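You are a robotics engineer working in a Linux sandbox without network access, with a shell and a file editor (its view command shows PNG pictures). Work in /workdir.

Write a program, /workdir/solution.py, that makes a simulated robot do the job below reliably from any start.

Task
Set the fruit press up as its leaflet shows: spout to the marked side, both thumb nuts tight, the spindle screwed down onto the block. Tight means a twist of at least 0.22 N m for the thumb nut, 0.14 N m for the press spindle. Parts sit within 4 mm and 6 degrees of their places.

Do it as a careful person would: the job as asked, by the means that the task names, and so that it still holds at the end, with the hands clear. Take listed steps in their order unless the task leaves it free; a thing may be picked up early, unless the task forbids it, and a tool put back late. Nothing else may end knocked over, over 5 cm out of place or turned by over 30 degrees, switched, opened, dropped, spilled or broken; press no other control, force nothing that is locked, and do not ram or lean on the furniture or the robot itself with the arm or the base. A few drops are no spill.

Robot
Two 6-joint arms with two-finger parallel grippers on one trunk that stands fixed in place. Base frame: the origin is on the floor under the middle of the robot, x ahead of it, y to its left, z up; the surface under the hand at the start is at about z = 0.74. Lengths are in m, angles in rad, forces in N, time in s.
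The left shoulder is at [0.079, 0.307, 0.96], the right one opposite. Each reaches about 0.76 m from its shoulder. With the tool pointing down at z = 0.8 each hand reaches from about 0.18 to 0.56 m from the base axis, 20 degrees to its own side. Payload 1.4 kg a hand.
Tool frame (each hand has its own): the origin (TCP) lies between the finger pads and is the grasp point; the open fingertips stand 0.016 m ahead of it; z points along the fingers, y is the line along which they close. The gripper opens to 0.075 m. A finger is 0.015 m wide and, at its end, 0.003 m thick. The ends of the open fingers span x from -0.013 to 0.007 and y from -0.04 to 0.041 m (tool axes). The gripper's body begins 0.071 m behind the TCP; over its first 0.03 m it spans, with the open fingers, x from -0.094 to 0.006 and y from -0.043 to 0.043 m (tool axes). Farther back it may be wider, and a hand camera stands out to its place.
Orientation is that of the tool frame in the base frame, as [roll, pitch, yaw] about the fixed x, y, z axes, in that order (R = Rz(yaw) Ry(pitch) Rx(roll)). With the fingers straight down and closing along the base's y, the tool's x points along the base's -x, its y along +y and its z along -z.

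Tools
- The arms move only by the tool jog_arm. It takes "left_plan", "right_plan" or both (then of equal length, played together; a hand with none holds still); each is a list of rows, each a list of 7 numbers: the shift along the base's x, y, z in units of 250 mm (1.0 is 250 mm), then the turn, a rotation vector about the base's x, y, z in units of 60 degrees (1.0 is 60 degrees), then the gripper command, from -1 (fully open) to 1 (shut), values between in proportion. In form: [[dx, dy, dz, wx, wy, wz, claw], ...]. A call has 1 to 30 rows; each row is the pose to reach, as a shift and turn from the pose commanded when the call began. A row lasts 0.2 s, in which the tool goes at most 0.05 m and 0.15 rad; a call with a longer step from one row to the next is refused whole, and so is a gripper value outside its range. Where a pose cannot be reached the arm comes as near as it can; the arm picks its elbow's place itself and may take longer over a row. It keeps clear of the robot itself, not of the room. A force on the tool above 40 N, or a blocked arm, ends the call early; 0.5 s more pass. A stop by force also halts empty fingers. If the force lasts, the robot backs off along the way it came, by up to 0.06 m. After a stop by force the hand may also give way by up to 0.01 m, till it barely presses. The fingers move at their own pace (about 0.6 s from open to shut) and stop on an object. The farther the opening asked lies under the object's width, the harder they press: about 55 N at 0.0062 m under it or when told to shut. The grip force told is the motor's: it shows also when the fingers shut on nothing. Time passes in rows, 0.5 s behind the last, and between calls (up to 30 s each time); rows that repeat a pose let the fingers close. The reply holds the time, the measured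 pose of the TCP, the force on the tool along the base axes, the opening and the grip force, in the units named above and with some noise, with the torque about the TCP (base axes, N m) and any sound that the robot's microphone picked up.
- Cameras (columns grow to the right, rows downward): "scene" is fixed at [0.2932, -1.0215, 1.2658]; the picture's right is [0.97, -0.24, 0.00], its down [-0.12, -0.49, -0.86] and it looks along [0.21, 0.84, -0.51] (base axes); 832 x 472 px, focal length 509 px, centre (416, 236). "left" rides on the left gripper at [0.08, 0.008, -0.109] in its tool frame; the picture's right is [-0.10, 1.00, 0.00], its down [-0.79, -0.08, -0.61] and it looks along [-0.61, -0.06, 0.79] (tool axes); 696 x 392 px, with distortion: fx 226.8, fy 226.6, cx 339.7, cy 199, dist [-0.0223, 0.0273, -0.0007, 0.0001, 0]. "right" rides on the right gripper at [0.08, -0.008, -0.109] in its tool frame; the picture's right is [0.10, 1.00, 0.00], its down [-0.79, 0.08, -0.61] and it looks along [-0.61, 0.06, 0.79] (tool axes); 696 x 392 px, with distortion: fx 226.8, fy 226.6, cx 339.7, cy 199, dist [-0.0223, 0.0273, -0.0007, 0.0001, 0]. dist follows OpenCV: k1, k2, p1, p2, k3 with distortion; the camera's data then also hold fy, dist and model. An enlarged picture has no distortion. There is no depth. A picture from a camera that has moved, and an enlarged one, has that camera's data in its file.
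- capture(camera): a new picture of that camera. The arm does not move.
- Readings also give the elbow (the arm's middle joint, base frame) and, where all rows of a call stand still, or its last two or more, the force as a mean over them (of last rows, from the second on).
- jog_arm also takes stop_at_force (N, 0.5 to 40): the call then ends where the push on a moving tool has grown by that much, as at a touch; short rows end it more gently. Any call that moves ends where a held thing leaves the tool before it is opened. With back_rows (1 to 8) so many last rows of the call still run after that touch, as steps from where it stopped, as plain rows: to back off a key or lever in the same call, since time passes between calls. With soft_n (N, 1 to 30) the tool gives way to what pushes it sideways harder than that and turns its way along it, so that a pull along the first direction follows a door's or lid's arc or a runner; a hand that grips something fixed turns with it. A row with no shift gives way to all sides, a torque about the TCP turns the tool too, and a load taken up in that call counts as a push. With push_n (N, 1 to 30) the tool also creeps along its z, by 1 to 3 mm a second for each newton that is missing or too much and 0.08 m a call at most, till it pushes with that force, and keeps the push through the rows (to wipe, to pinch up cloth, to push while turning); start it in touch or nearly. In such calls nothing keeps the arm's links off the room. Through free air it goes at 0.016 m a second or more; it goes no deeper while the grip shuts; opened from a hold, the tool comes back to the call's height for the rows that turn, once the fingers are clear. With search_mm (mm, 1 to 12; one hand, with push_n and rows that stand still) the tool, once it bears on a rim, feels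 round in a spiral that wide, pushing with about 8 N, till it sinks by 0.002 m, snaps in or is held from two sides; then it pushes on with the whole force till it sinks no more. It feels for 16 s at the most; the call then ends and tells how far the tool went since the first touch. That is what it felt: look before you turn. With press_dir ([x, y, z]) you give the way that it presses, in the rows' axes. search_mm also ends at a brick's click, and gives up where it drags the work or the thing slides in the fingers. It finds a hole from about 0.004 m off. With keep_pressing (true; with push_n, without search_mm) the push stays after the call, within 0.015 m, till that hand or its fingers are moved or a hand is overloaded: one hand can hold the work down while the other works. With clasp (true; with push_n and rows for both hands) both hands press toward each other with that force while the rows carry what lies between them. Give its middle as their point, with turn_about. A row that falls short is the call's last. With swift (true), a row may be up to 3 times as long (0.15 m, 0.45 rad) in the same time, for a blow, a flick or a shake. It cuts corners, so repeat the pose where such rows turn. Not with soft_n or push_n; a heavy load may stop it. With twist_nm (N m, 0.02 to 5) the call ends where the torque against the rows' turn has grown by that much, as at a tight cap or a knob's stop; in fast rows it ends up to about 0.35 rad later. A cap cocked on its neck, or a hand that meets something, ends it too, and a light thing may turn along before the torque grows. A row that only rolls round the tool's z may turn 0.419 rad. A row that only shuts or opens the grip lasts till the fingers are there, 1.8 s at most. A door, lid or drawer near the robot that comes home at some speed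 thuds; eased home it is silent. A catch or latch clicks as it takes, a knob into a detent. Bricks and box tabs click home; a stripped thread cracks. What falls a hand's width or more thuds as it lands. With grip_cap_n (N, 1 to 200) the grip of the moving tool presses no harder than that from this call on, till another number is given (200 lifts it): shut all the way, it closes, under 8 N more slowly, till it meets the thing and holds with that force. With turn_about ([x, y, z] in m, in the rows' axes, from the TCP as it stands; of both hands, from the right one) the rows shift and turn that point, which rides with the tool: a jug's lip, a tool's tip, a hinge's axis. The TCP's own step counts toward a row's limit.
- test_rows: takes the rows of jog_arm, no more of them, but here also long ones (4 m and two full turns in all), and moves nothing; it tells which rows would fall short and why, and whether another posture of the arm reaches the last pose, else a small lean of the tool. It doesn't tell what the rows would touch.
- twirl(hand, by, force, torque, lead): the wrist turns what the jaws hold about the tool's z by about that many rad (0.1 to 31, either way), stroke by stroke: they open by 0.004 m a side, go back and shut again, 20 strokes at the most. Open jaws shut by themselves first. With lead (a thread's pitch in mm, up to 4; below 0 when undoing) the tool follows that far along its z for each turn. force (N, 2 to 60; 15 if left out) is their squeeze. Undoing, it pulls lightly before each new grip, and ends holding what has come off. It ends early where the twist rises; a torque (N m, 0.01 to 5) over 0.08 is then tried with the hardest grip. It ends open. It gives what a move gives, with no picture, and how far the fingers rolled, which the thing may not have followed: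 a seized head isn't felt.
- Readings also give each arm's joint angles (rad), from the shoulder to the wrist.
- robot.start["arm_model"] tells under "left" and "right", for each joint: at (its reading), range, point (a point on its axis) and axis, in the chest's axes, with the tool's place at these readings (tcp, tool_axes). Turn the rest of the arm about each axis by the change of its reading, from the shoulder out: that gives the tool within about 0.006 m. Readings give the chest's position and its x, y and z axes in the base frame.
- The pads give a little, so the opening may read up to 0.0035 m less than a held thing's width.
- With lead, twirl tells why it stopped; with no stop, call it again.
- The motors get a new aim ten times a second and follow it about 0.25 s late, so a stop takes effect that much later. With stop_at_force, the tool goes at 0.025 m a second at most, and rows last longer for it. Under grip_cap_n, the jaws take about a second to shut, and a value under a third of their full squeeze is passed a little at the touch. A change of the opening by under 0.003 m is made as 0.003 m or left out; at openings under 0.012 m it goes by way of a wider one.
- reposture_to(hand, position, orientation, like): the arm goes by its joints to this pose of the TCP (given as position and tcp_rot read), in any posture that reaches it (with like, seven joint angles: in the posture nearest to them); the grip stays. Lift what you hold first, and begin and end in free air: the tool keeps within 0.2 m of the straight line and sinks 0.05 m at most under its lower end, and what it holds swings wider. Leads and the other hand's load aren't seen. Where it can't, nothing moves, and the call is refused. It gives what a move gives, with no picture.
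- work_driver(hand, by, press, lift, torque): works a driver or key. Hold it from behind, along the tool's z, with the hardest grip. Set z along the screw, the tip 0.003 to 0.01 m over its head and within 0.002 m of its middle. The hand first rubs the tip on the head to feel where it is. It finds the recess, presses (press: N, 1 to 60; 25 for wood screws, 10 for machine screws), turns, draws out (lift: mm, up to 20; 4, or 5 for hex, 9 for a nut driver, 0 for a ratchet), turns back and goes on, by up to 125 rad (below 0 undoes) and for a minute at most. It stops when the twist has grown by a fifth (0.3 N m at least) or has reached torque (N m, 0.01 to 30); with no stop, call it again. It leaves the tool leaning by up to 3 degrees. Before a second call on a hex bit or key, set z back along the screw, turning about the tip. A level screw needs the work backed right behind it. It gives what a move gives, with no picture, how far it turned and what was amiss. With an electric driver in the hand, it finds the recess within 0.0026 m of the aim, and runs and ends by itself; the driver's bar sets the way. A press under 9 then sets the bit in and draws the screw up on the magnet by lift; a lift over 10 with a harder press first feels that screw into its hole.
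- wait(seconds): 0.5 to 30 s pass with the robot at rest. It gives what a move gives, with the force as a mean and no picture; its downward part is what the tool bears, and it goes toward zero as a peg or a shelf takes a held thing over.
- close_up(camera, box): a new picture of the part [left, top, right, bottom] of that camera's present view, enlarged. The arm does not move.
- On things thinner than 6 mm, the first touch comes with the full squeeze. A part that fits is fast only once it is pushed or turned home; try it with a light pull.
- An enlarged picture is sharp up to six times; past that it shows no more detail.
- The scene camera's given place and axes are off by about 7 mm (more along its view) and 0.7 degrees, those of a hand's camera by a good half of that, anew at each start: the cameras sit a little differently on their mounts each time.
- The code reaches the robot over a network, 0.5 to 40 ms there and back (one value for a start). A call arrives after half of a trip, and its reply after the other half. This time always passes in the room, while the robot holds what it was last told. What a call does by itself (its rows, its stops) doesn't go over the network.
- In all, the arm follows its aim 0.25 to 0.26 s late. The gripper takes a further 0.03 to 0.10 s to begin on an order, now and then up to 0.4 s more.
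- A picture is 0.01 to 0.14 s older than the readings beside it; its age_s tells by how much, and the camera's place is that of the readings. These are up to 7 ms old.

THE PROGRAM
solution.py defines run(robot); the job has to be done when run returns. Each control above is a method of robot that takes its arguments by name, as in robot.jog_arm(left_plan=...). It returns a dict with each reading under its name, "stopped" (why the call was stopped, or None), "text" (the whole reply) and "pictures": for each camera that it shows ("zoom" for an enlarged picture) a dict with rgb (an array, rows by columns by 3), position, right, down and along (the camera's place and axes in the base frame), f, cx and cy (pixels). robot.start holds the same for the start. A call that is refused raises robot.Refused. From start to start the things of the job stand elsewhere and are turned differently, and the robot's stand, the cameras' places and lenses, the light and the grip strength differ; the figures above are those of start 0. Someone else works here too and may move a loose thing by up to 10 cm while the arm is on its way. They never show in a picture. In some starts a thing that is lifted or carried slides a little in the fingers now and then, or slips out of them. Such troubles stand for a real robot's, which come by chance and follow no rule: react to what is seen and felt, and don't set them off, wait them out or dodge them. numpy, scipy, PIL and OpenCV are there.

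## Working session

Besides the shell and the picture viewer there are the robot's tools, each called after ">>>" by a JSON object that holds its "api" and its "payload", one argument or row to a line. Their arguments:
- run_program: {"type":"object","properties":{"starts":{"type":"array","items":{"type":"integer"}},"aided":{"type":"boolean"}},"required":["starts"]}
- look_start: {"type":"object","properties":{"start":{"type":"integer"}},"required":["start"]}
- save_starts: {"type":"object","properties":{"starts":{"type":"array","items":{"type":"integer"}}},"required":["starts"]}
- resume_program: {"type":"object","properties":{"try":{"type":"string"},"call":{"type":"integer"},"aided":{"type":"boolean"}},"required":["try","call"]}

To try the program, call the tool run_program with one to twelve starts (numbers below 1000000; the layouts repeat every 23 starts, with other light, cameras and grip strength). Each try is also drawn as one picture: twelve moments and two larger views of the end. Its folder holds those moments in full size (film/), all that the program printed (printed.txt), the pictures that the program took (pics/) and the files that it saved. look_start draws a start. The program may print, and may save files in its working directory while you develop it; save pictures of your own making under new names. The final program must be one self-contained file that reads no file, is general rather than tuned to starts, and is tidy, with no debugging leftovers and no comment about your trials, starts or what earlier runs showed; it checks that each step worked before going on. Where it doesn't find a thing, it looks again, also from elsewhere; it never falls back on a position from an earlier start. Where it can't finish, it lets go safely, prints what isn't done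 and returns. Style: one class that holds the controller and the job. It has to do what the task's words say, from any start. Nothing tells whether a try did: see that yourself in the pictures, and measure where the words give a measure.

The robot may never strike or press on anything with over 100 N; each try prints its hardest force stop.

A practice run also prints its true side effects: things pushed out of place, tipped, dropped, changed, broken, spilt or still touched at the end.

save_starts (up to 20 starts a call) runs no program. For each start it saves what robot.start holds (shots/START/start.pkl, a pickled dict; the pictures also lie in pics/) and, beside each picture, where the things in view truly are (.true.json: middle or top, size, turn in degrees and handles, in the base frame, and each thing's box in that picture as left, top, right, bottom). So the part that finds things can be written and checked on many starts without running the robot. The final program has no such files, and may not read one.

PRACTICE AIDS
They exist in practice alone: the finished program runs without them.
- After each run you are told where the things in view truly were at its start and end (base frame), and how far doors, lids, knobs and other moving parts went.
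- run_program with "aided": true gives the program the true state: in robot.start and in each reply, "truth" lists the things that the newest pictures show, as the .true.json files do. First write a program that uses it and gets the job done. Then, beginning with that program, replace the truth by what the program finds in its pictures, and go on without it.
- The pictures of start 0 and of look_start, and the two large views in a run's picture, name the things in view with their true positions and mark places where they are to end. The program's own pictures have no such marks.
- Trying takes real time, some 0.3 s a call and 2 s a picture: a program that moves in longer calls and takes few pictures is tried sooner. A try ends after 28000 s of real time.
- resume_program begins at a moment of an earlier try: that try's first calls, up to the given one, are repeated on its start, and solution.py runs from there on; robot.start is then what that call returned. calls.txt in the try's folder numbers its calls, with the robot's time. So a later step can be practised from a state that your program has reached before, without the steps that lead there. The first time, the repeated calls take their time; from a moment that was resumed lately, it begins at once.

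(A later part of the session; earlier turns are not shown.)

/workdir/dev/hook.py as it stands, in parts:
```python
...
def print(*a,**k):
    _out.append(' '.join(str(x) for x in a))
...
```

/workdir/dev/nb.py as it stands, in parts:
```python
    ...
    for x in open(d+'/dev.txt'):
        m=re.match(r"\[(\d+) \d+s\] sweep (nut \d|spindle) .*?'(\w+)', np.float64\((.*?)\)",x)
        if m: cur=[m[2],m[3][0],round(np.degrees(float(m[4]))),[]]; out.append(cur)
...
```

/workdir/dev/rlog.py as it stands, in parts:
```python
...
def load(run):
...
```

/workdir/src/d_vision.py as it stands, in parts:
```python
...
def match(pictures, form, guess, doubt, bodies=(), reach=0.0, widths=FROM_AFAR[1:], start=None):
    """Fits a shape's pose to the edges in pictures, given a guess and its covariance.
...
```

>>> {"api": "run_program", "payload": {
  "starts": [74,75,76,77,78,79,80,81,82,83,84,85],
  "aided": true
}}

```text
start 74: the program ran to its end; ended at 1618 s after 1094 calls; force stops 0; side effects: none; picture: runs/030_start74/film.png
truly, at the start (base frame, m): juice pan middle [0.222, 0.685, 0.751], turned 42.0 degrees; slatted press basket middle [0.743, 0.173, 0.782], turned -141.0 degrees; pressing plate middle [0.053, 0.5, 0.754], turned 89.0 degrees; packing block middle [0.152, 0.592, 0.756], turned 120.0 degrees; cross beam middle [0.603, 0.385, 0.751], turned 147.0 degrees; thumb nut middle [0.486, 0.077, 0.793], turned -70.0 degrees; thumb nut middle [0.503, 0.03, 0.793], turned -70.0 degrees; press spindle middle [0.533, 0.195, 0.748], turned -118.0 degrees; spindle rest middle [0.504, 0.025, 0.761], turned -70.0 degrees; press frame middle [0.385, 0.385, 0.833], turned -45.0 degrees
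truly, at the end (base frame, m): juice pan middle [0.374, 0.374, 0.777], turned -45.0 degrees; slatted press basket middle [0.386, 0.384, 0.812], turned -85.0 degrees; pressing plate middle [0.385, 0.386, 0.846], turned -64.0 degrees; packing block middle [0.386, 0.385, 0.86], turned 69.0 degrees; cross beam middle [0.386, 0.384, 0.907], turned 135.0 degrees; thumb nut middle [0.323, 0.448, 0.929], turned 109.0 degrees; thumb nut middle [0.448, 0.323, 0.929], turned 67.0 degrees; press spindle middle [0.386, 0.384, 0.925], turned 122.0 degrees; press frame middle [0.386, 0.385, 0.833], turned -45.0 degrees
Trying again: stopped in row 1 (left hand): the held thing left the tool; the commanded pose is now the measured one
The press is set up.
real 2217 sim 1618.5 calls 1094 in calls 2019

start 75: the program ran to its end; ended at 1674 s after 1216 calls; force stops 0; side effects: none; picture: runs/030_start75/film.png
truly, at the start (base frame, m): juice pan middle [0.504, 0.068, 0.751], turned -95.0 degrees; slatted press basket middle [0.252, -0.273, 0.782], turned -149.0 degrees; pressing plate middle [0.318, 0.24, 0.754], turned 2.0 degrees; packing block middle [0.475, 0.192, 0.756], turned 83.0 degrees; cross beam middle [0.53, -0.468, 0.751], turned 92.0 degrees; thumb nut middle [0.461, -0.357, 0.793], turned -89.0 degrees; thumb nut middle [0.462, -0.407, 0.793], turned -89.0 degrees; press spindle middle [0.758, -0.42, 0.748], turned -47.0 degrees; spindle rest middle [0.462, -0.412, 0.761], turned -89.0 degrees; press frame middle [0.495, -0.15, 0.833], turned -90.0 degrees
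truly, at the end (base frame, m): juice pan middle [0.479, -0.151, 0.777], turned -90.0 degrees; slatted press basket middle [0.495, -0.152, 0.812], turned 68.0 degrees; pressing plate middle [0.494, -0.152, 0.846], turned -71.0 degrees; packing block middle [0.494, -0.151, 0.86], turned 21.0 degrees; cross beam middle [0.495, -0.151, 0.907], turned -90.0 degrees; thumb nut middle [0.495, -0.062, 0.929], turned -21.0 degrees; thumb nut middle [0.495, -0.238, 0.929], turned 49.0 degrees; press spindle middle [0.495, -0.151, 0.925], turned 55.0 degrees; spindle rest middle [0.461, -0.412, 0.761], turned -89.0 degrees; clay seedling pot middle [0.05, 0.705, 0.964], turned 0.0 degrees; press frame middle [0.495, -0.15, 0.833], turned -90.0 degrees
Trying again: stopped in row 6 (right hand): the held thing left the tool; the commanded pose is now the measured one
Trying again: row 1 steps farther than a row can; nothing moved
Trying again: stopped in row 5 (right hand): the held thing left the tool; the commanded pose is now the measured one
The press is set up.
real 2344 sim 1674.4 calls 1215 in calls 2149

start 76: the program ran to its end; ended at 1519 s after 1094 calls; force stops 0; side effects: none; picture: runs/030_start76/film.png
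truly, at the start (base frame, m): juice pan middle [0.347, 0.274, 0.751], turned -144.0 degrees; slatted press basket middle [0.636, -0.26, 0.782], turned -4.0 degrees; pressing plate middle [0.654, 0.144, 0.754], turned 164.0 degrees; packing block middle [0.548, 0.255, 0.756], turned -6.0 degrees; cross beam middle [0.314, -0.312, 0.751], turned 67.0 degrees; thumb nut middle [0.436, -0.406, 0.793], turned -99.0 degrees; thumb nut middle [0.428, -0.455, 0.793], turned -99.0 degrees; press spindle middle [0.495, -0.304, 0.748], turned -4.0 degrees; spindle rest middle [0.427, -0.46, 0.761], turned -99.0 degrees; press frame middle [0.495, -0.05, 0.833], turned -90.0 degrees
truly, at the end (base frame, m): juice pan middle [0.48, -0.049, 0.777], turned -90.0 degrees; slatted press basket middle [0.496, -0.049, 0.812], turned 15.0 degrees; pressing plate middle [0.495, -0.05, 0.846], turned 145.0 degrees; packing block middle [0.494, -0.05, 0.86], turned -12.0 degrees; cross beam middle [0.495, -0.051, 0.907], turned 90.0 degrees; thumb nut middle [0.495, -0.138, 0.929], turned -14.0 degrees; thumb nut middle [0.495, 0.038, 0.929], turned -1.0 degrees; press spindle middle [0.495, -0.051, 0.925], turned 97.0 degrees; spindle rest middle [0.427, -0.46, 0.761], turned -99.0 degrees
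Trying again: the block is not where it was
The press is set up.
real 2190 sim 1519.0 calls 1094 in calls 2019

start 77: the program ran to its end; ended at 1579 s after 1097 calls; force stops 0; side effects: none; picture: runs/030_start77/film.png
truly, at the start (base frame, m): juice pan middle [0.475, 0.018, 0.751], turned -35.0 degrees; slatted press basket middle [0.297, -0.26, 0.782], turned 83.0 degrees; pressing plate middle [0.477, 0.22, 0.754], turned -2.0 degrees; packing block middle [0.624, -0.11, 0.756], turned 50.0 degrees; cross beam middle [0.552, -0.547, 0.751], turned 93.0 degrees; thumb nut middle [0.455, -0.615, 0.793], turned -88.0 degrees; thumb nut middle [0.457, -0.665, 0.793], turned -88.0 degrees; press spindle middle [0.43, -0.423, 0.748], turned -124.0 degrees; press frame middle [0.495, -0.25, 0.833], turned -90.0 degrees; spindle rest middle [0.457, -0.67, 0.761], turned -88.0 degrees; clay seedling pot middle [0.05, 0.605, 0.964], turned 0.0 degrees
truly, at the end (base frame, m): juice pan middle [0.478, -0.25, 0.777], turned -90.0 degrees; slatted press basket middle [0.495, -0.251, 0.812], turned -34.0 degrees; pressing plate middle [0.496, -0.249, 0.846], turned -14.0 degrees; packing block middle [0.495, -0.248, 0.86], turned 86.0 degrees; cross beam middle [0.494, -0.249, 0.907], turned -90.0 degrees; thumb nut middle [0.495, -0.338, 0.929], turned 46.0 degrees; thumb nut middle [0.495, -0.162, 0.929], turned 95.0 degrees; press spindle middle [0.494, -0.249, 0.925], turned 69.0 degrees; clay seedling pot middle [0.05, 0.605, 0.964], turned 0.0 degrees; press frame middle [0.495, -0.25, 0.833], turned -90.0 degrees; clay seedling pot middle [-0.1, 0.605, 0.964], turned 0.0 degrees
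Trying again: stopped in row 1 (right hand): the held thing left the tool; the commanded pose is now the measured one
The press is set up.
real 2255 sim 1579.2 calls 1097 in calls 2085

start 78: the program ran to its end; ended at 1583 s after 1126 calls; force stops 0; side effects: none; picture: runs/030_start78/film.png
truly, at the start (base frame, m): juice pan middle [0.295, 0.127, 0.751], turned -79.0 degrees; slatted press basket middle [0.25, -0.23, 0.782], turned -106.0 degrees; pressing plate middle [0.53, 0.309, 0.754], turned 117.0 degrees; packing block middle [0.447, 0.06, 0.756], turned 72.0 degrees; cross beam middle [0.564, -0.457, 0.751], turned -55.0 degrees; thumb nut middle [0.374, -0.361, 0.793], turned -60.0 degrees; thumb nut middle [0.399, -0.404, 0.793], turned -60.0 degrees; press spindle middle [0.543, -0.681, 0.748], turned 115.0 degrees; spindle rest middle [0.402, -0.409, 0.761], turned -60.0 degrees; press frame middle [0.495, -0.15, 0.833], turned -90.0 degrees
truly, at the end (base frame, m): juice pan middle [0.48, -0.15, 0.777], turned -90.0 degrees; slatted press basket middle [0.496, -0.15, 0.812], turned 91.0 degrees; pressing plate middle [0.494, -0.151, 0.846], turned 109.0 degrees; packing block middle [0.493, -0.151, 0.86], turned 57.0 degrees; cross beam middle [0.496, -0.149, 0.907], turned 90.0 degrees; thumb nut middle [0.495, -0.238, 0.929], turned 115.0 degrees; thumb nut middle [0.495, -0.062, 0.929], turned 139.0 degrees; press spindle middle [0.496, -0.149, 0.925], turned 85.0 degrees; spindle rest middle [0.402, -0.409, 0.761], turned -60.0 degrees; press frame middle [0.495, -0.15, 0.833], turned -90.0 degrees
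Trying again: the pan is not where it was
The press is set up.
real 2280 sim 1583.3 calls 1126 in calls 2079

start 79: the program ran to its end; ended at 1527 s after 1042 calls; force stops 0; side effects: none; picture: runs/030_start79/film.png
truly, at the start (base frame, m): juice pan middle [0.541, 0.076, 0.751], turned 2.0 degrees; slatted press basket middle [0.276, -0.263, 0.782], turned 148.0 degrees; pressing plate middle [0.474, 0.251, 0.754], turned 99.0 degrees; packing block middle [0.378, 0.053, 0.756], turned 78.0 degrees; cross beam middle [0.582, -0.466, 0.751], turned -112.0 degrees; thumb nut middle [0.412, -0.455, 0.793], turned -105.0 degrees; thumb nut middle [0.399, -0.503, 0.793], turned -105.0 degrees; press spindle middle [0.372, -0.601, 0.748], turned 82.0 degrees; spindle rest middle [0.398, -0.508, 0.761], turned -105.0 degrees; press frame middle [0.495, -0.15, 0.833], turned -90.0 degrees; clay seedling pot middle [0.05, 0.705, 0.964], turned 0.0 degrees
truly, at the end (base frame, m): juice pan middle [0.48, -0.15, 0.777], turned -90.0 degrees; slatted press basket middle [0.496, -0.149, 0.812], turned -16.0 degrees; pressing plate middle [0.496, -0.149, 0.846], turned 109.0 degrees; packing block middle [0.496, -0.15, 0.86], turned 48.0 degrees; cross beam middle [0.496, -0.15, 0.907], turned -90.0 degrees; thumb nut middle [0.495, -0.238, 0.929], turned 50.0 degrees; thumb nut middle [0.495, -0.062, 0.929], turned -17.0 degrees; press spindle middle [0.496, -0.15, 0.925], turned 72.0 degrees; spindle rest middle [0.396, -0.507, 0.761], turned -106.0 degrees; clay seedling pot middle [0.05, 0.705, 0.964], turned 0.0 degrees; press frame middle [0.495, -0.15, 0.833], turned -90.0 degrees
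The press is set up.
real 2120 sim 1527.2 calls 1042 in calls 1957

start 80: the program ran to its end; ended at 169 s after 132 calls; force stops 0; side effects: none; picture: runs/030_start80/film.png
truly, at the start (base frame, m): juice pan middle [0.382, 0.234, 0.751], turned -95.0 degrees; slatted press basket middle [0.541, -0.252, 0.782], turned -94.0 degrees; pressing plate middle [0.392, 0.401, 0.754], turned -109.0 degrees; packing block middle [0.586, 0.307, 0.756], turned -178.0 degrees; cross beam middle [0.337, -0.287, 0.751], turned 107.0 degrees; thumb nut middle [0.427, -0.337, 0.793], turned -88.0 degrees; thumb nut middle [0.428, -0.387, 0.793], turned -88.0 degrees; press spindle middle [0.537, -0.377, 0.748], turned 107.0 degrees; press frame middle [0.495, 0.0, 0.833], turned -90.0 degrees; spindle rest middle [0.429, -0.392, 0.761], turned -88.0 degrees
truly, at the end (base frame, m): juice pan middle [0.388, 0.236, 0.751], turned -74.0 degrees; slatted press basket middle [0.541, -0.252, 0.782], turned -94.0 degrees; pressing plate middle [0.392, 0.401, 0.754], turned -109.0 degrees; packing block middle [0.586, 0.307, 0.756], turned -178.0 degrees; cross beam middle [0.337, -0.287, 0.751], turned 107.0 degrees; thumb nut middle [0.427, -0.337, 0.793], turned -88.0 degrees; thumb nut middle [0.428, -0.387, 0.793], turned -88.0 degrees; press spindle middle [0.537, -0.377, 0.748], turned 107.0 degrees; spindle rest middle [0.429, -0.392, 0.761], turned -88.0 degrees
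Trying again: the pan has shifted in the fingers
Giving up: there is no place for the pan. Not done: pan, basket, plate, block, beam, nut 1, nut 2, spindle.
While withdrawing: stopped in row 8 (left hand): the held thing left the tool; the commanded pose is now the measured one
real 284 sim 169.2 calls 132 in calls 176

start 81: the program ran to its end; ended at 582 s after 479 calls; force stops 0; side effects: none; picture: runs/030_start81/film.png
truly, at the start (base frame, m): juice pan middle [0.493, -0.011, 0.751], turned 94.0 degrees; slatted press basket middle [0.319, -0.383, 0.782], turned -12.0 degrees; pressing plate middle [0.334, 0.12, 0.754], turned 88.0 degrees; packing block middle [0.311, -0.024, 0.756], turned 129.0 degrees; cross beam middle [0.632, -0.149, 0.751], turned 97.0 degrees; thumb nut middle [0.483, -0.47, 0.793], turned -107.0 degrees; thumb nut middle [0.468, -0.518, 0.793], turned -107.0 degrees; press spindle middle [0.555, -0.73, 0.748], turned -166.0 degrees; press frame middle [0.495, -0.25, 0.833], turned -90.0 degrees; spindle rest middle [0.467, -0.523, 0.761], turned -107.0 degrees
truly, at the end (base frame, m): juice pan middle [0.479, -0.251, 0.777], turned -90.0 degrees; slatted press basket middle [0.494, -0.252, 0.812], turned 135.0 degrees; pressing plate middle [0.495, -0.251, 0.846], turned 27.0 degrees; packing block middle [0.494, -0.25, 0.86], turned 96.0 degrees; cross beam middle [0.739, -0.053, 0.751], turned 70.0 degrees; thumb nut middle [0.483, -0.47, 0.793], turned -107.0 degrees; thumb nut middle [0.468, -0.518, 0.793], turned -107.0 degrees; press spindle middle [0.555, -0.73, 0.748], turned -166.0 degrees; clay seedling pot middle [0.05, 0.605, 0.964], turned 0.0 degrees; press frame middle [0.495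, -0.25, 0.833], turned -90.0 degrees; spindle rest middle [0.467, -0.523, 0.761], turned -107.0 degrees; clay seedling pot middle [-0.1, 0.605, 0.964], turned 0.0 degrees
Trying again: the beam is not where it was
Trying again: stopped in row 2 (right hand): the held thing left the tool; the commanded pose is now the measured one
Trying again: stopped in row 2 (right hand): the held thing left the tool; the commanded pose is now the measured one
Trying again: stopped in row 2 (right hand): the held thing left the tool; the commanded pose is now the measured one
Trying again: stopped in row 1 (right hand): the held thing left the tool; the commanded pose is now the measured one
Giving up: no hand can reach the beam. Not done: beam, nut 1, nut 2, spindle.
real 802 sim 581.7 calls 479 in calls 639

start 82: the program ran to its end; ended at 1500 s after 1047 calls; force stops 0; side effects: none; picture: runs/030_start82/film.png
truly, at the start (base frame, m): juice pan middle [0.457, 0.167, 0.751], turned -82.0 degrees; slatted press basket middle [0.616, -0.316, 0.782], turned -14.0 degrees; pressing plate middle [0.453, 0.353, 0.754], turned 28.0 degrees; packing block middle [0.674, 0.124, 0.756], turned -26.0 degrees; cross beam middle [0.618, -0.533, 0.751], turned -87.0 degrees; thumb nut middle [0.374, -0.3, 0.793], turned -71.0 degrees; thumb nut middle [0.391, -0.347, 0.793], turned -71.0 degrees; press spindle middle [0.506, -0.329, 0.748], turned 82.0 degrees; spindle rest middle [0.392, -0.352, 0.761], turned -71.0 degrees; clay seedling pot middle [0.05, 0.755, 0.964], turned 0.0 degrees
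truly, at the end (base frame, m): juice pan middle [0.479, -0.1, 0.777], turned -90.0 degrees; slatted press basket middle [0.494, -0.1, 0.812], turned 9.0 degrees; pressing plate middle [0.494, -0.1, 0.846], turned 29.0 degrees; packing block middle [0.495, -0.1, 0.86], turned -32.0 degrees; cross beam middle [0.494, -0.101, 0.907], turned 90.0 degrees; thumb nut middle [0.495, -0.012, 0.929], turned 111.0 degrees; thumb nut middle [0.495, -0.188, 0.929], turned -9.0 degrees; press spindle middle [0.494, -0.101, 0.925], turned 79.0 degrees; spindle rest middle [0.392, -0.352, 0.761], turned -71.0 degrees
Trying again: the pan is not where it was
The press is set up.
real 2111 sim 1499.7 calls 1047 in calls 1940

start 83: the program ran to its end; ended at 1507 s after 1060 calls; force stops 0; side effects: none; picture: runs/030_start83/film.png
truly, at the start (base frame, m): juice pan middle [0.48, 0.215, 0.751], turned 20.0 degrees; slatted press basket middle [0.246, -0.236, 0.782], turned -101.0 degrees; pressing plate middle [0.401, 0.387, 0.754], turned -93.0 degrees; packing block middle [0.669, 0.071, 0.756], turned 76.0 degrees; cross beam middle [0.578, -0.302, 0.751], turned 115.0 degrees; thumb nut middle [0.378, -0.355, 0.793], turned -84.0 degrees; thumb nut middle [0.383, -0.404, 0.793], turned -84.0 degrees; press spindle middle [0.587, -0.495, 0.748], turned 163.0 degrees; press frame middle [0.495, -0.05, 0.833], turned -90.0 degrees; spindle rest middle [0.384, -0.409, 0.761], turned -84.0 degrees
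truly, at the end (base frame, m): juice pan middle [0.48, -0.051, 0.777], turned -90.0 degrees; slatted press basket middle [0.496, -0.052, 0.812], turned 115.0 degrees; pressing plate middle [0.496, -0.051, 0.846], turned 156.0 degrees; packing block middle [0.496, -0.051, 0.86], turned 75.0 degrees; cross beam middle [0.496, -0.051, 0.907], turned -90.0 degrees; thumb nut middle [0.495, -0.138, 0.929], turned 94.0 degrees; thumb nut middle [0.495, 0.038, 0.929], turned 23.0 degrees; press spindle middle [0.496, -0.051, 0.925], turned 89.0 degrees; spindle rest middle [0.384, -0.409, 0.761], turned -84.0 degrees
The press is set up.
real 2120 sim 1506.7 calls 1060 in calls 1942

start 84: the program ran to its end; ended at 1609 s after 1109 calls; force stops 0; side effects: none; picture: runs/030_start84/film.png
truly, at the start (base frame, m): juice pan middle [0.502, 0.141, 0.751], turned 3.0 degrees; slatted press basket middle [0.287, -0.231, 0.782], turned -172.0 degrees; pressing plate middle [0.349, 0.236, 0.754], turned -162.0 degrees; packing block middle [0.633, 0.206, 0.756], turned 161.0 degrees; cross beam middle [0.657, -0.474, 0.751], turned -92.0 degrees; thumb nut middle [0.371, -0.401, 0.793], turned -63.0 degrees; thumb nut middle [0.394, -0.446, 0.793], turned -63.0 degrees; press spindle middle [0.519, -0.539, 0.748], turned 147.0 degrees; spindle rest middle [0.396, -0.45, 0.761], turned -63.0 degrees; press frame middle [0.495, -0.1, 0.833], turned -90.0 degrees
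truly, at the end (base frame, m): juice pan middle [0.48, -0.101, 0.777], turned -90.0 degrees; slatted press basket middle [0.495, -0.1, 0.812], turned 78.0 degrees; pressing plate middle [0.495, -0.098, 0.846], turned 137.0 degrees; packing block middle [0.496, -0.098, 0.86], turned 150.0 degrees; cross beam middle [0.496, -0.101, 0.907], turned 90.0 degrees; thumb nut middle [0.495, -0.188, 0.929], turned 5.0 degrees; thumb nut middle [0.495, -0.012, 0.929], turned 144.0 degrees; press spindle middle [0.496, -0.101, 0.925], turned 78.0 degrees; spindle rest middle [0.396, -0.45, 0.761], turned -63.0 degrees; press frame middle [0.495, -0.1, 0.833], turned -90.0 degrees
Trying again: row 1 steps farther than a row can; nothing moved
The press is set up.
real 2294 sim 1608.8 calls 1108 in calls 2112

start 85: the program ran to its end; ended at 1540 s after 1077 calls; force stops 0; side effects: none; picture: runs/030_start85/film.png
truly, at the start (base frame, m): juice pan middle [0.425, 0.205, 0.751], turned -89.0 degrees; slatted press basket middle [0.495, -0.198, 0.782], turned -85.0 degrees; pressing plate middle [0.282, 0.375, 0.754], turned -29.0 degrees; packing block middle [0.511, 0.434, 0.756], turned 114.0 degrees; cross beam middle [0.642, -0.358, 0.751], turned -4.0 degrees; thumb nut middle [0.365, -0.279, 0.793], turned -108.0 degrees; thumb nut middle [0.349, -0.327, 0.793], turned -108.0 degrees; press spindle middle [0.604, -0.18, 0.748], turned -180.0 degrees; spindle rest middle [0.348, -0.331, 0.761], turned -108.0 degrees; press frame middle [0.495, 0.0, 0.833], turned -90.0 degrees
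truly, at the end (base frame, m): juice pan middle [0.479, 0.0, 0.777], turned -90.0 degrees; slatted press basket middle [0.496, 0.001, 0.812], turned -110.0 degrees; pressing plate middle [0.496, 0.0, 0.846], turned -145.0 degrees; packing block middle [0.495, -0.001, 0.86], turned 53.0 degrees; cross beam middle [0.496, -0.001, 0.907], turned 89.0 degrees; thumb nut middle [0.495, -0.088, 0.929], turned -6.0 degrees; thumb nut middle [0.495, 0.088, 0.929], turned -13.0 degrees; press spindle middle [0.496, -0.001, 0.925], turned 83.0 degrees; spindle rest middle [0.348, -0.331, 0.761], turned -108.0 degrees
The press is set up.
real 2149 sim 1539.6 calls 1077 in calls 1966
```

```bash
cd /workdir; sed -n '/INSTALL pan/,$p' runs/030_start80/dev.txt | cut -c1-190 | head -40; echo; echo ==== 81; sed -n '/INSTALL beam/,$p' runs/030_start81/dev.txt | grep -v -E " lead | scan " | cut -c1-170 | head -70
```

```text
INSTALL pan
[111 139s] plan pan left cost 2.34 final tilt 40 heading -50 at [ 0.0456 -0.0456  0.0145]
[114 146s] look left pan 0.8 [-1.9, 1.4, -1.4, 0.1, 0.3, -0.2] vs true [0.8, 0.7, -1.4, 0.0, 0.1, -0.5]
[116 147s] look left pan 0.73 [-0.2, -0.3, -0.1, 0.0, 0.1, -0.1] vs true [0.6, 0.4, -1.4, 0.1, 0.2, -0.6]
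[117 149s] lead left False 0.0025
[118 150s] lead left False 0.002
[119 151s] lead left False 0.002
[120 151s] lead left False 0.0026
[122 153s] took left pan 0.0022
[123 155s] lead left True 0.0089
[124 156s] lead left True 0.013
[126 157s] hold left pan 0.35 [0.5, -0.3, 2.2, 1.5, 1.9, -0.9] 
[127 157s] hold left pan 0.63 [-0.1, 0.3, 9.0, -3.6, 8.8, -71.2] 
Trying again: the pan has shifted in the fingers
[129 160s] hold left pan 0.46 [1.3, 1.2, 0.8, 6.2, -0.4, 27.8] 
[130 160s] hold left pan 0.57 [3.0, 4.5, 1.7, 0.2, 0.5, -2.0] 
Giving up: there is no place for the pan. Not done: pan, basket, plate, block, beam, nut 1, nut 2, spindle.
  [131] stopped: stopped in row 8 (left hand): the held thing left the tool; the commanded pose is now the measured one
While withdrawing: stopped in row 8 (left hand): the held thing left the tool; the commanded pose is now the measured one
real 284 sim 169.2 calls 132 in calls 176

==== 81
INSTALL beam
[395 428s] plan beam left cost inf final tilt 30 heading -83 at [-0.06  -0.     0.012]
[395 428s] plan beam right cost 4.67 final tilt 42 heading -54 at [-0.03   -0.      0.0218]
[398 452s] look right beam 0.33 [21.3, -16.2, 5.5, 0.0, -0.0, -5.1] vs true [-8.2, -78.9, 4.2, -0.4, -0.0, 175.7]
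Trying again: the beam is not where it was
[402 457s] look right beam 0.21 [43.9, -2.3, 0.8, 0.0, 0.0, 1.6] vs true [2.3, -91.9, -0.4, 0.4, 0.0, -178.6]
[404 462s] look right beam 0.22 [40.3, -3.5, 1.3, 0.0, -0.0, 2.2] vs true [-1.2, -93.1, -0.0, 0.4, 0.1, -178.1]
[407 471s] look left beam 0.47 [47.7, 2.4, 1.4, 0.1, 0.1, -2.2] vs true [6.1, -87.1, 0.1, -0.3, -0.1, 177.6]
[413 482s] look right beam 0.94 [-0.4, 1.4, -0.3, -0.1, -0.0, 0.0] vs true [-0.6, 4.1, -0.9, -0.0, -0.5, 179.7]
[413 482s] plan beam left cost inf final tilt 30 heading -84 at [-0.06  -0.     0.012]
[413 482s] plan beam right cost 2.04 final tilt 52 heading 74 at [-0.     -0.      0.0218]
[415 489s] look right beam 0.81 [0.2, -4.8, -0.2, 0.1, 0.1, -0.3] vs true [-0.4, -0.6, -1.1, 0.2, -0.6, 179.4]
[417 490s] look right beam 0.81 [-0.9, 3.2, -0.2, -0.0, 0.1, 0.1] vs true [-1.3, 2.6, -1.3, 0.4, -0.6, 179.6]
  [426] stopped: stopped in row 2 (right hand): the held thing left the tool; the commanded pose is now the measured one
Trying again: stopped in row 2 (right hand): the held thing left the tool; the commanded pose is now the measured one
[430 508s] look right beam 0.9 [18.0, 3.7, 0.7, -0.1, -0.1, -8.5] vs true [-0.3, 3.4, -0.6, -0.2, 0.5, -180.0]
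[430 508s] plan beam left cost inf final tilt 30 heading -92 at [-0.06   0.     0.012]
[430 508s] plan beam right cost 2.09 final tilt 51 heading 73 at [ 0.03   -0.      0.0218]
[432 514s] look right beam 0.82 [0.4, -4.9, -0.2, 0.0, -0.1, -0.3] vs true [0.1, -1.4, -0.8, 0.1, -0.6, 179.8]
[434 516s] look right beam 0.79 [-0.8, 3.3, -1.0, 0.0, -0.0, 0.1] vs true [-0.7, 1.9, -1.7, 0.0, -0.6, 179.9]
  [444] stopped: stopped in row 2 (right hand): the held thing left the tool; the commanded pose is now the measured one
Trying again: stopped in row 2 (right hand): the held thing left the tool; the commanded pose is now the measured one
[448 533s] look right beam 0.88 [15.0, 2.0, 1.7, -0.1, 0.0, -0.1] vs true [-0.7, 2.9, -0.0, -0.1, 0.5, -179.2]
[448 533s] plan beam left cost inf final tilt 30 heading -93 at [-0.06   0.     0.012]
[448 533s] plan beam right cost 3.5 final tilt 51 heading 65 at [0.03   0.     0.0218]
[450 538s] look right beam 0.85 [0.2, -2.8, -1.5, 0.1, 0.2, -0.5] vs true [-0.5, 0.0, -1.5, -0.3, 0.6, -179.8]
[452 540s] look right beam 0.82 [-0.9, 2.1, 0.5, -0.1, 0.1, 0.2] vs true [-1.5, 2.2, -1.0, -0.5, 0.5, -179.5]
  [461] stopped: stopped in row 2 (right hand): the held thing left the tool; the commanded pose is now the measured one
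Trying again: stopped in row 2 (right hand): the held thing left the tool; the commanded pose is now the measured one
[465 556s] look right beam 0.91 [17.0, 3.8, 0.4, 0.0, -0.1, -7.4] vs true [-0.5, 5.1, -0.6, -0.3, 0.5, -179.9]
[465 556s] plan beam left cost inf final tilt 30 heading -100 at [-0.06   0.     0.012]
[465 556s] plan beam right cost 3.61 final tilt 51 heading 58 at [0.03   0.     0.0218]
[467 561s] look right beam 0.83 [-1.3, -4.9, -1.2, 0.0, 0.1, -0.2] vs true [-1.7, 0.2, -1.8, 0.4, -0.6, 179.8]
[469 563s] look right beam 0.81 [-0.2, 1.2, 0.3, -0.1, 0.1, -0.0] vs true [-2.0, 1.4, -1.5, 0.6, -0.4, 179.8]
[473 569s] towing 0.0339
  [474] stopped: stopped in row 1 (right hand): the held thing left the tool; the commanded pose is now the measured one
Trying again: stopped in row 1 (right hand): the held thing left the tool; the commanded pose is now the measured one
[478 575s] look right beam 0.89 [19.2, 2.6, 2.3, -0.0, -0.1, -9.6] vs true [-0.8, 3.1, 0.7, -0.4, 0.5, -179.8]
[478 575s] plan beam left cost inf final tilt 30 heading -110 at [-0.06  -0.     0.012]
Giving up: no hand can reach the beam. Not done: beam, nut 1, nut 2, spindle.
real 802 sim 581.7 calls 479 in calls 639
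```

```bash
cd /workdir; for s in 75 84; do echo == $s; grep -B8 -A4 "steps farther" runs/030_start$s/dev.txt | cut -c1-190; done
```

```text
== 75
  [327] stopped: stopped in row 6 (right hand): the held thing left the tool; the commanded pose is now the measured one
Trying again: stopped in row 6 (right hand): the held thing left the tool; the commanded pose is now the measured one
[333 332s] scan right basket 0.77 0.96 [ 0.2529 -0.2846  0.7413] vs true [1.2, -0.0, 1.3, 0.4, 0.2, 8.2]
[335 334s] look right basket 0.77 [0.4, -2.0, 0.3, -0.2, -0.1, 0.0] vs true [1.6, -2.0, 1.6, 0.2, 0.1, 8.3]
[335 334s] plan basket right cost 0.99 final tilt 10 heading -90 at [-0.0337  0.0337  0.076 ]
  [336] text: right hand out of reach, approached as far as the arm can: row 9 (row 9: the arm would meet the robot's body; short by 0.003 m and 0.157 rad)
[337 339s] look right basket 0.68 [0.1, 1.1, 0.1, 0.0, -0.1, -0.1] vs true [1.7, -0.9, 1.7, 0.3, 0.1, 8.2]
  [338] text: right hand out of reach, approached as far as the arm can: row 3 (row 3: the arm would meet the robot's body; short by 0.002 m and 0.087 rad)
Trying again: row 1 steps farther than a row can; nothing moved
[342 346s] look right basket 0.78 [-0.1, -0.4, -0.3, -0.2, 0.1, 0.1] vs true [1.6, -1.3, 1.4, 0.1, 0.2, 8.3]
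[342 346s] plan basket right cost 0.99 final tilt 10 heading -90 at [-0.0337  0.0337  0.076 ]
[344 355s] look right basket 0.7 [1.3, 1.2, 1.1, 0.1, -0.1, -0.1] vs true [2.9, -0.0, 2.5, 0.1, 0.1, 8.3]
[346 356s] look right basket 0.7 [0.4, 0.6, -0.3, -0.1, 0.0, 0.0] vs true [3.3, 0.5, 2.2, 0.1, 0.1, 8.3]
== 84
[459 521s] lead right False 0.0027
[460 521s] lead right False 0.004
[461 522s] lead right False 0.006
[463 524s] took right beam 0.0359
[464 526s] lead right True 0.0324
[465 528s] lead right True 0.0345
[467 529s] hold right beam 0.75 [-0.9, 0.9, 0.3, -1.1, 0.3, -0.3] 
[467 529s] plan beam right cost 0.99 final tilt 48 heading -270 at 
Trying again: row 1 steps farther than a row can; nothing moved
[470 537s] hold right beam 0.74 [-0.4, 0.2, 0.0, -0.1, -0.1, 0.3] 
[470 537s] plan beam right cost 0.99 final tilt 48 heading 90 at 
[471 540s] lead right True 0.0054
[472 541s] lead right True 0.0042
```

```bash
cd /workdir/dev; cat k5.py; cat cl.py; cat mont.py; python cl.py 030_start80 116 131 | cut -c1-200; echo; python cl.py 030_start81 414 428 | cut -c1-200; python - <<'E'
import pickle,numpy as np
L=pickle.load(open('/workdir/runs/030_start80/log.pkl','rb'))
for l in L:
    if 112<l['n']<133:
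        for t in l['r'].get('truth') or []:
            if t['name']=='juice pan': print(l['n'],t['centre'],t['yaw'],t['tilt'])
L=pickle.load(open('/workdir/runs/030_start81/log.pkl','rb'))
for l in L:
    if 394<l['n']<479:
        for t in l['r'].get('truth') or []:
            if t['name']=='cross beam' and l['name']=='jog_arm' and l['n']<432: print(l['n'],t['centre'],t['yaw'],t['tilt'],l['r']['right_grip_width'])
E
```

```text
from lib import *
ims=[]
for a in sys.argv[1:]:
    run,n=a.split(':'); L=load(run)
    l=[l for l in L if l['n']==int(n)][0]; p=spypic(l); nm,g,po,sc=l['fit']
    im=draw(p,[(SHAPES[nm],po)],k=2,crop=True,r=20); ims.append(im)
h=min(i.shape[0] for i in ims); im=np.hstack([cv2.resize(i,(int(i.shape[1]*h/i.shape[0]),h)) for i in ims]); cv2.imwrite('/tmp/k3.png',im); print(im.shape)
import pickle,numpy as np,sys
r=sys.argv[1]; a,b=map(int,sys.argv[2:4]); L=pickle.load(open(f'../runs/{r}/log.pkl','rb'))
for l in L:
    if a<=l['n']<=b and l['name']=='jog_arm':
        r=l['r']; h='left' if 'left_plan' in l['args'] else 'right'; p=np.array(l['args'][h+'_plan'])
        o={k:v for k,v in l['args'].items() if 'plan' not in k}
        print(l['n'],h[0],len(p),'d',np.round(p[-1,:3]*250).astype(int).tolist(),np.round(p[-1,3:6]*60).astype(int).tolist(),'g',round(p[-1,6],2),'| pos',np.round(np.array(r[h+'_position'])*1000).astype(int).tolist(),'F',r[h+'_contact_force'],'Mz',r[h+'_moment'][2],'w',r[h+'_grip_width'],r[h+'_grasp_force'],o or '',(r['stopped'] or '')[:60])
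import sys,cv2,numpy as np
def mont(ims,cols,out,scale=1):
    ims=[cv2.imread(i) if isinstance(i,str) else i for i in ims]
    ims=[cv2.resize(i,None,fx=scale,fy=scale,interpolation=cv2.INTER_AREA if scale<1 else cv2.INTER_CUBIC) if scale!=1 else i for i in ims]
    H=max(i.shape[0] for i in ims);W=max(i.shape[1] for i in ims); rows=-(-len(ims)//cols)
    M=np.zeros((H*rows,W*cols,3),np.uint8)
    for k,i in enumerate(ims): M[k//cols*H:k//cols*H+i.shape[0],k%cols*W:k%cols*W+i.shape[1]]=i
    cv2.imwrite(out,M)
if __name__=='__main__': mont(sys.argv[3:],int(sys.argv[1]),'/tmp/m.png',float(sys.argv[2]))
117 l 5 d [11, -11, -20] [0, 0, 0] g 0.39 | pos [341, 199, 753] F [-0.9, 0.3, 1.7] Mz -0.02 w 0.0232 0.0  
118 l 1 d [2, 1, 1] [0, 0, 0] g 0.39 | pos [344, 200, 753] F [-2.9, 0.1, 1.0] Mz 0.04 w 0.0232 0.0  
119 l 1 d [-1, -1, 1] [0, 0, 0] g 0.39 | pos [344, 199, 754] F [-0.3, 0.2, 2.0] Mz 0.09 w 0.0232 0.1  
120 l 1 d [-1, 0, 0] [0, 0, 0] g 0.39 | pos [344, 198, 754] F [1.0, 0.4, -0.6] Mz -0.01 w 0.0232 0.1  
121 l 1 d [0, 1, 0] [0, 0, 0] g 0.39 | pos [343, 199, 753] F [-0.3, -0.7, -1.8] Mz 0.04 w 0.0232 0.1  
122 l 2 d [0, 0, 0] [0, 0, 0] g 1.0 | pos [343, 199, 754] F [0.7, -0.2, -0.3] Mz -0.04 w 0.0022 51.9 {'grip_cap_n': 200} 
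123 l 6 d [1, 0, 36] [0, 0, 0] g 1.0 | pos [336, 200, 785] F [0.1, -1.6, -5.1] Mz 0.04 w 0.001 51.8  
124 l 4 d [8, -1, 4] [0, -2, 0] g 1.0 | pos [340, 200, 788] F [-0.9, -0.1, -1.6] Mz 0.02 w 0.0011 52.0  
125 l 3 d [4, -1, 2] [0, -1, 0] g 1.0 | pos [343, 199, 789] F [-0.6, 0.9, -4.2] Mz -0.02 w 0.0011 52.3  
128 l 4 d [-12, 2, -6] [0, 3, 0] g 1.0 | pos [336, 200, 787] F [0.1, -0.9, -2.2] Mz -0.03 w 0.0011 51.9  
131 l 16 d [74, -41, 212] [4, -1, 64] g 1.0 | pos [395, 182, 862] F [0.3, 0.0, -0.2] Mz -0.01 w 0.0 37.7  stopped in row 8 (left hand): the held thing left the tool; 

414 r 7 d [-3, 39, -122] [8, 4, 19] g -1.0 | pos [649, -96, 816] F [-2.2, -0.7, 1.0] Mz -0.03 w 0.075 0.1  
416 r 4 d [9, 10, -16] [0, 0, -1] g -1.0 | pos [660, -89, 800] F [-3.9, -2.5, 0.2] Mz -0.01 w 0.075 0.0  
418 r 5 d [6, 25, -16] [0, 0, 0] g -1.0 | pos [666, -62, 784] F [-4.8, -2.4, 0.3] Mz 0.07 w 0.075 0.1  
419 r 1 d [0, -2, 0] [0, 0, 0] g -1.0 | pos [666, -65, 783] F [-8.2, -2.2, 0.6] Mz -0.01 w 0.075 0.0  
420 r 1 d [0, 1, 1] [0, 0, 0] g -1.0 | pos [666, -62, 785] F [5.2, 1.2, -0.4] Mz 0.0 w 0.075 0.0  
421 r 1 d [0, -2, -1] [0, 0, 0] g -1.0 | pos [664, -63, 781] F [8.4, 0.7, -0.6] Mz 0.09 w 0.0749 0.0  
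422 r 1 d [1, -1, 3] [0, 0, 0] g -1.0 | pos [664, -64, 781] F [-0.1, 0.3, -0.3] Mz 0.05 w 0.075 0.1  
423 r 1 d [1, 0, 3] [0, 0, 0] g -1.0 | pos [665, -63, 784] F [3.8, 0.0, -0.1] Mz 0.04 w 0.075 0.1  
424 r 1 d [1, -1, 0] [0, 0, 0] g -1.0 | pos [666, -65, 784] F [3.8, 0.7, -0.9] Mz 0.03 w 0.075 0.0  
425 r 4 d [-1, 1, -7] [0, 0, 0] g -1.0 | pos [667, -64, 783] F [0.9, 0.3, 0.0] Mz 0.0 w 0.075 0.1  
426 r 2 d [0, 0, 0] [0, 0, 0] g 1.0 | pos [670, -58, 794] F [-0.3, -0.8, -0.5] Mz -0.01 w 0.0 42.6 {'grip_cap_n': 30} stopped in row 2 (right hand): the held thing left the tool;
427 r 2 d [0, 0, 0] [0, 0, 0] g 0.47 | pos [671, -58, 795] F [2.0, 0.3, 0.4] Mz -0.02 w 0.02 0.0  
428 r 7 d [-18, -37, 38] [0, 0, 0] g 0.47 | pos [652, -95, 827] F [4.3, 1.0, -0.5] Mz -0.01 w 0.02 0.0  
113 [0.382, 0.234, 0.751] -95.0 0
114 [0.382, 0.234, 0.751] -95.0 0
115 [0.382, 0.234, 0.751] -95.0 0
116 [0.382, 0.234, 0.751] -95.0 0
117 [0.382, 0.234, 0.751] -95.0 0
118 [0.382, 0.234, 0.751] -95.0 0
119 [0.382, 0.234, 0.751] -95.0 0
120 [0.382, 0.234, 0.751] -95.0 0
121 [0.382, 0.234, 0.751] -95.0 0
122 [0.379, 0.234, 0.751] -93.0 0
123 [0.368, 0.237, 0.76] -91.0 7
124 [0.372, 0.236, 0.762] -91.0 8
125 [0.375, 0.236, 0.763] -91.0 8
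126 [0.375, 0.236, 0.763] -91.0 8
127 [0.375, 0.236, 0.763] -91.0 8
128 [0.369, 0.237, 0.761] -90.0 8
129 [0.369, 0.237, 0.761] -90.0 8
130 [0.369, 0.237, 0.761] -90.0 8
131 [0.388, 0.236, 0.751] -74.0 0
132 [0.388, 0.236, 0.751] -74.0 0
396 [0.632, -0.149, 0.751] 97.0 0 0.0682
397 [0.66, -0.088, 0.751] 96.0 0 0.075
399 [0.673, -0.059, 0.751] 97.0 0 0.075
400 [0.673, -0.059, 0.751] 97.0 0 0.075
401 [0.673, -0.059, 0.751] 97.0 0 0.075
403 [0.673, -0.059, 0.751] 97.0 0 0.075
405 [0.673, -0.059, 0.751] 97.0 0 0.075
406 [0.673, -0.059, 0.751] 97.0 0 0.075
408 [0.673, -0.059, 0.751] 97.0 0 0.075
409 [0.673, -0.059, 0.751] 97.0 0 0.075
412 [0.673, -0.059, 0.751] 97.0 0 0.075
414 [0.673, -0.059, 0.751] 97.0 0 0.075
416 [0.673, -0.059, 0.751] 97.0 0 0.075
418 [0.673, -0.059, 0.751] 97.0 0 0.075
419 [0.673, -0.059, 0.751] 97.0 0 0.075
420 [0.673, -0.059, 0.751] 97.0 0 0.075
421 [0.673, -0.059, 0.751] 97.0 0 0.0749
422 [0.673, -0.059, 0.751] 97.0 0 0.075
423 [0.673, -0.059, 0.751] 97.0 0 0.075
424 [0.673, -0.059, 0.751] 97.0 0 0.075
425 [0.673, -0.059, 0.751] 97.0 0 0.075
426 [0.691, -0.056, 0.751] 88.0 0 0.0
427 [0.691, -0.056, 0.751] 88.0 0 0.02
428 [0.69, -0.056, 0.751] 88.0 0 0.02
429 [0.69, -0.056, 0.751] 88.0 0 0.02
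431 [0.69, -0.056, 0.751] 88.0 0 0.075
```

```bash
cd /workdir/dev; cat moved.py | head -30; cat > mv.py <<'E'
import pickle,glob,numpy as np,os,sys
from numpy.linalg import norm
N={'slatted press basket':'basket','juice pan':'pan','pressing plate':'plate','packing block':'block','cross beam':'beam','thumb nut':'nut','spindle rest':'rest','press spindle':'spindle','press frame':'frame'}
seen={}
for d in sorted(glob.glob('../runs/0[123]*_start*')):
    b=os.path.basename(d)
    if not os.path.exists(d+'/log.pkl') or b[:3] in('025','026','027','028') or b<'014': continue
    L=pickle.load(open(d+'/log.pkl','rb')); first={}; last={}; closed=False; st=b[9:]; seen.setdefault(st,None); near=set(); mv={}
    for l in L:
        r=l['r']
        for t in r.get('truth') or []:
            n=N.get(t['name'])
            if n in(None,'nut','frame'): continue
            c=np.array(t['centre']); first.setdefault(n,c)
            if 'left_position' in r and min(norm(np.array(r[h+'_position'])-c) for h in('left','right'))<.11 and max(r['left_grasp_force'],r['right_grasp_force'])>10: near.add(n)
            if n not in near and norm(c-first[n])>.012 and abs(c[2]-first[n][2])<.002: mv[n]=c
    if mv: seen[st]=[(n,first[n][:2].tolist(),(c-first[n])[:2].round(3).tolist(),round(norm(c-first[n]),3),round(min(norm(c[:2]-[.06,s]) for s in(.3,-.3)),3)) for n,c in mv.items()]
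for k,v in seen.items():
    if v: print(k,v)
print(len(seen),sum(v is not None for v in seen.values()))
E
python mv.py | sed 's/np.float64//g'
```

```text
import pickle,numpy as np,sys
for r in sys.argv[1:]:
    L=pickle.load(open(f'../runs/{r}/log.pkl','rb')); last={}; t=0; held=set(); pos={}
    for l in L:
        x=l['r']; t=x.get('time_s',t)
        if 'left_position' in x: pos[l['n']]=(x['left_position'],x['right_position'])
        if l['extra']: held|={v[0].split()[0] for v in l['extra']['held'].values() if v}
        for th in x.get('truth') or []:
            n=th['name']
            if l['name']!='close_up' or 'nut' in n or 'pot' in n or any(h in n for h in held if not(h=='spindle' and 'rest' in n)): continue
            c=np.array(th['centre'])
            if n in last and abs(c-last[n][2]).max()>.004:
                d=[(k,round(min(np.linalg.norm(np.array(p)-last[n][2]) for p in v),2)) for k,v in pos.items() if last[n][0]-2<=k<=l['n']]
                print(r,n,last[n][:2],'->',l['n'],t,(c-last[n][2]).round(3),'dist',[(k,float(x)) for k,x in d][:14])
            last[n]=(l['n'],t,c)
1 [('beam', [0.659, -0.235], [0.021, 0.002], (0.021), (0.624))]
17 [('pan', [0.466, 0.184], [0.045, -0.041], (0.061), (0.478))]
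6 [('pan', [0.504, 0.068], [-0.065, 0.013], (0.066), (0.438))]
7 [('basket', [0.636, -0.26], [-0.078, 0.031], (0.084), (0.503))]
9 [('basket', [0.25, -0.23], [0.027, -0.071], (0.076), (0.217))]
10 [('basket', [0.276, -0.263], [-0.01, -0.061], (0.062), (0.207))]
12 [('pan', [0.493, -0.011], [0.055, 0.059], (0.081), (0.549))]
11 [('pan', [0.382, 0.234], [-0.06, 0.046], (0.076), (0.263))]
13 [('spindle', [0.506, -0.329], [-0.016, -0.003], (0.016), (0.431)), ('block', [0.674, 0.124], [0.057, 0.009], (0.058), (0.691))]
23 [('pan', [0.585, 0.087], [0.06, -0.02], (0.063), (0.63))]
27 [('beam', [0.621, -0.428], [0.008, -0.062], (0.063), (0.6))]
29 [('basket', [0.252, -0.273], [0.085, 0.012], (0.086), (0.28))]
33 [('pan', [0.541, 0.076], [-0.065, 0.0], (0.065), (0.472))]
35 [('pan', [0.493, -0.011], [0.061, 0.063], (0.088), (0.553))]
36 [('spindle', [0.506, -0.329], [-0.012, -0.002], (0.012), (0.435))]
38 [('basket', [0.287, -0.231], [0.054, 0.026], (0.06), (0.297))]
40 [('plate', [0.359, 0.359], [-0.05, -0.019], (0.053), (0.252))]
26 [('basket', [0.572, -0.16], [-0.008, -0.056], (0.057), (0.511))]
37 [('pan', [0.48, 0.215], [0.086, -0.014], (0.087), (0.516))]
39 [('basket', [0.495, -0.198], [-0.032, -0.049], (0.059), (0.406))]
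46 [('plate', [0.386, 0.117], [0.061, 0.07], (0.093), (0.403))]
58 [('spindle', [0.555, -0.73], [0.02, -0.001], (0.02), (0.672))]
49 [('basket', [0.572, -0.16], [-0.073, 0.007], (0.073), (0.463))]
59 [('spindle', [0.506, -0.329], [-0.017, -0.004], (0.017), (0.43))]
69 [('pan', [0.585, 0.087], [-0.042, 0.033], (0.053), (0.515))]
76 [('block', [0.548, 0.255], [0.041, 0.035], (0.054), (0.529))]
78 [('pan', [0.295, 0.127], [0.035, -0.039], (0.052), (0.343))]
81 [('beam', [0.632, -0.149], [0.041, 0.09], (0.099), (0.659))]
82 [('pan', [0.457, 0.167], [0.062, -0.033], (0.07), (0.488)), ('spindle', [0.506, -0.329], [-0.016, -0.003], (0.016), (0.431))]
76 29
```

```bash
cd /workdir/dev; python - <<'E'
import glob,re,numpy as np
for f in sorted(glob.glob('/workdir/runs/0[23]*/dev.txt')):
    run=f.split('/')[-2]
    if run[:3] in('025','026','027','028') or run<'022': continue
    for l in open(f):
        m=re.match(r'\[(\d+) \d+s\] hold (\w+) ([a-z]+(?: \d)?) ([\d.]+) \[(.*?)\]',l)
        if m:
            g=np.array(eval(m[5]))
            if np.linalg.norm(g[:3])>6 or np.linalg.norm(g[3:5])>7 or float(m[4])<.44: print(run,m[1],m[3],m[4],g.tolist())
E
OMP_NUM_THREADS=1 python k5.py 030_start80:126 030_start80:127
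```

```text
022_start23 175 pan 0.74 [1.1, 0.1, -8.4, 0.6, -2.1, -0.5]
022_start29 868 spindle 0.33 [1.0, -0.7, 3.0, 0.7, -0.2, 0.0]
022_start29 869 spindle 0.48 [5.5, -2.5, 9.2, 4.1, -3.1, -0.8]
023_start31 287 basket 0.75 [-2.8, -5.6, -0.4, -0.4, -0.6, 0.0]
023_start39 1007 spindle 0.36 [1.9, 0.1, 2.6, -0.8, -0.6, 0.1]
024_start50 753 nut 2 0.76 [-0.8, 0.4, -6.5, -0.1, 2.2, -4.5]
024_start52 1082 spindle 0.4 [-0.2, 0.3, 0.1, -0.2, -0.2, 0.9]
024_start52 1083 spindle 0.53 [8.3, -1.9, 3.2, 3.9, 1.7, 3.5]
024_start58 878 spindle 0.29 [0.6, 0.2, -0.1, -0.5, -1.2, -0.4]
024_start58 879 spindle 0.58 [3.2, -0.7, 9.4, -7.0, -1.0, -1.0]
029_start59 933 spindle 0.34 [0.0, -0.6, -1.5, -3.2, 1.5, 0.2]
029_start59 934 spindle 0.75 [1.0, -2.1, -12.1, -6.3, -5.1, 0.3]
029_start69 983 spindle 0.45 [-4.9, -2.2, -2.7, 1.5, 0.5, 1.5]
030_start74 356 plate 0.62 [-0.9, 0.1, -6.2, -0.2, -0.2, -0.0]
030_start80 126 pan 0.35 [0.5, -0.3, 2.2, 1.5, 1.9, -0.9]
030_start80 127 pan 0.63 [-0.1, 0.3, 9.0, -3.6, 8.8, -71.2]
(278, 1463, 3)
```

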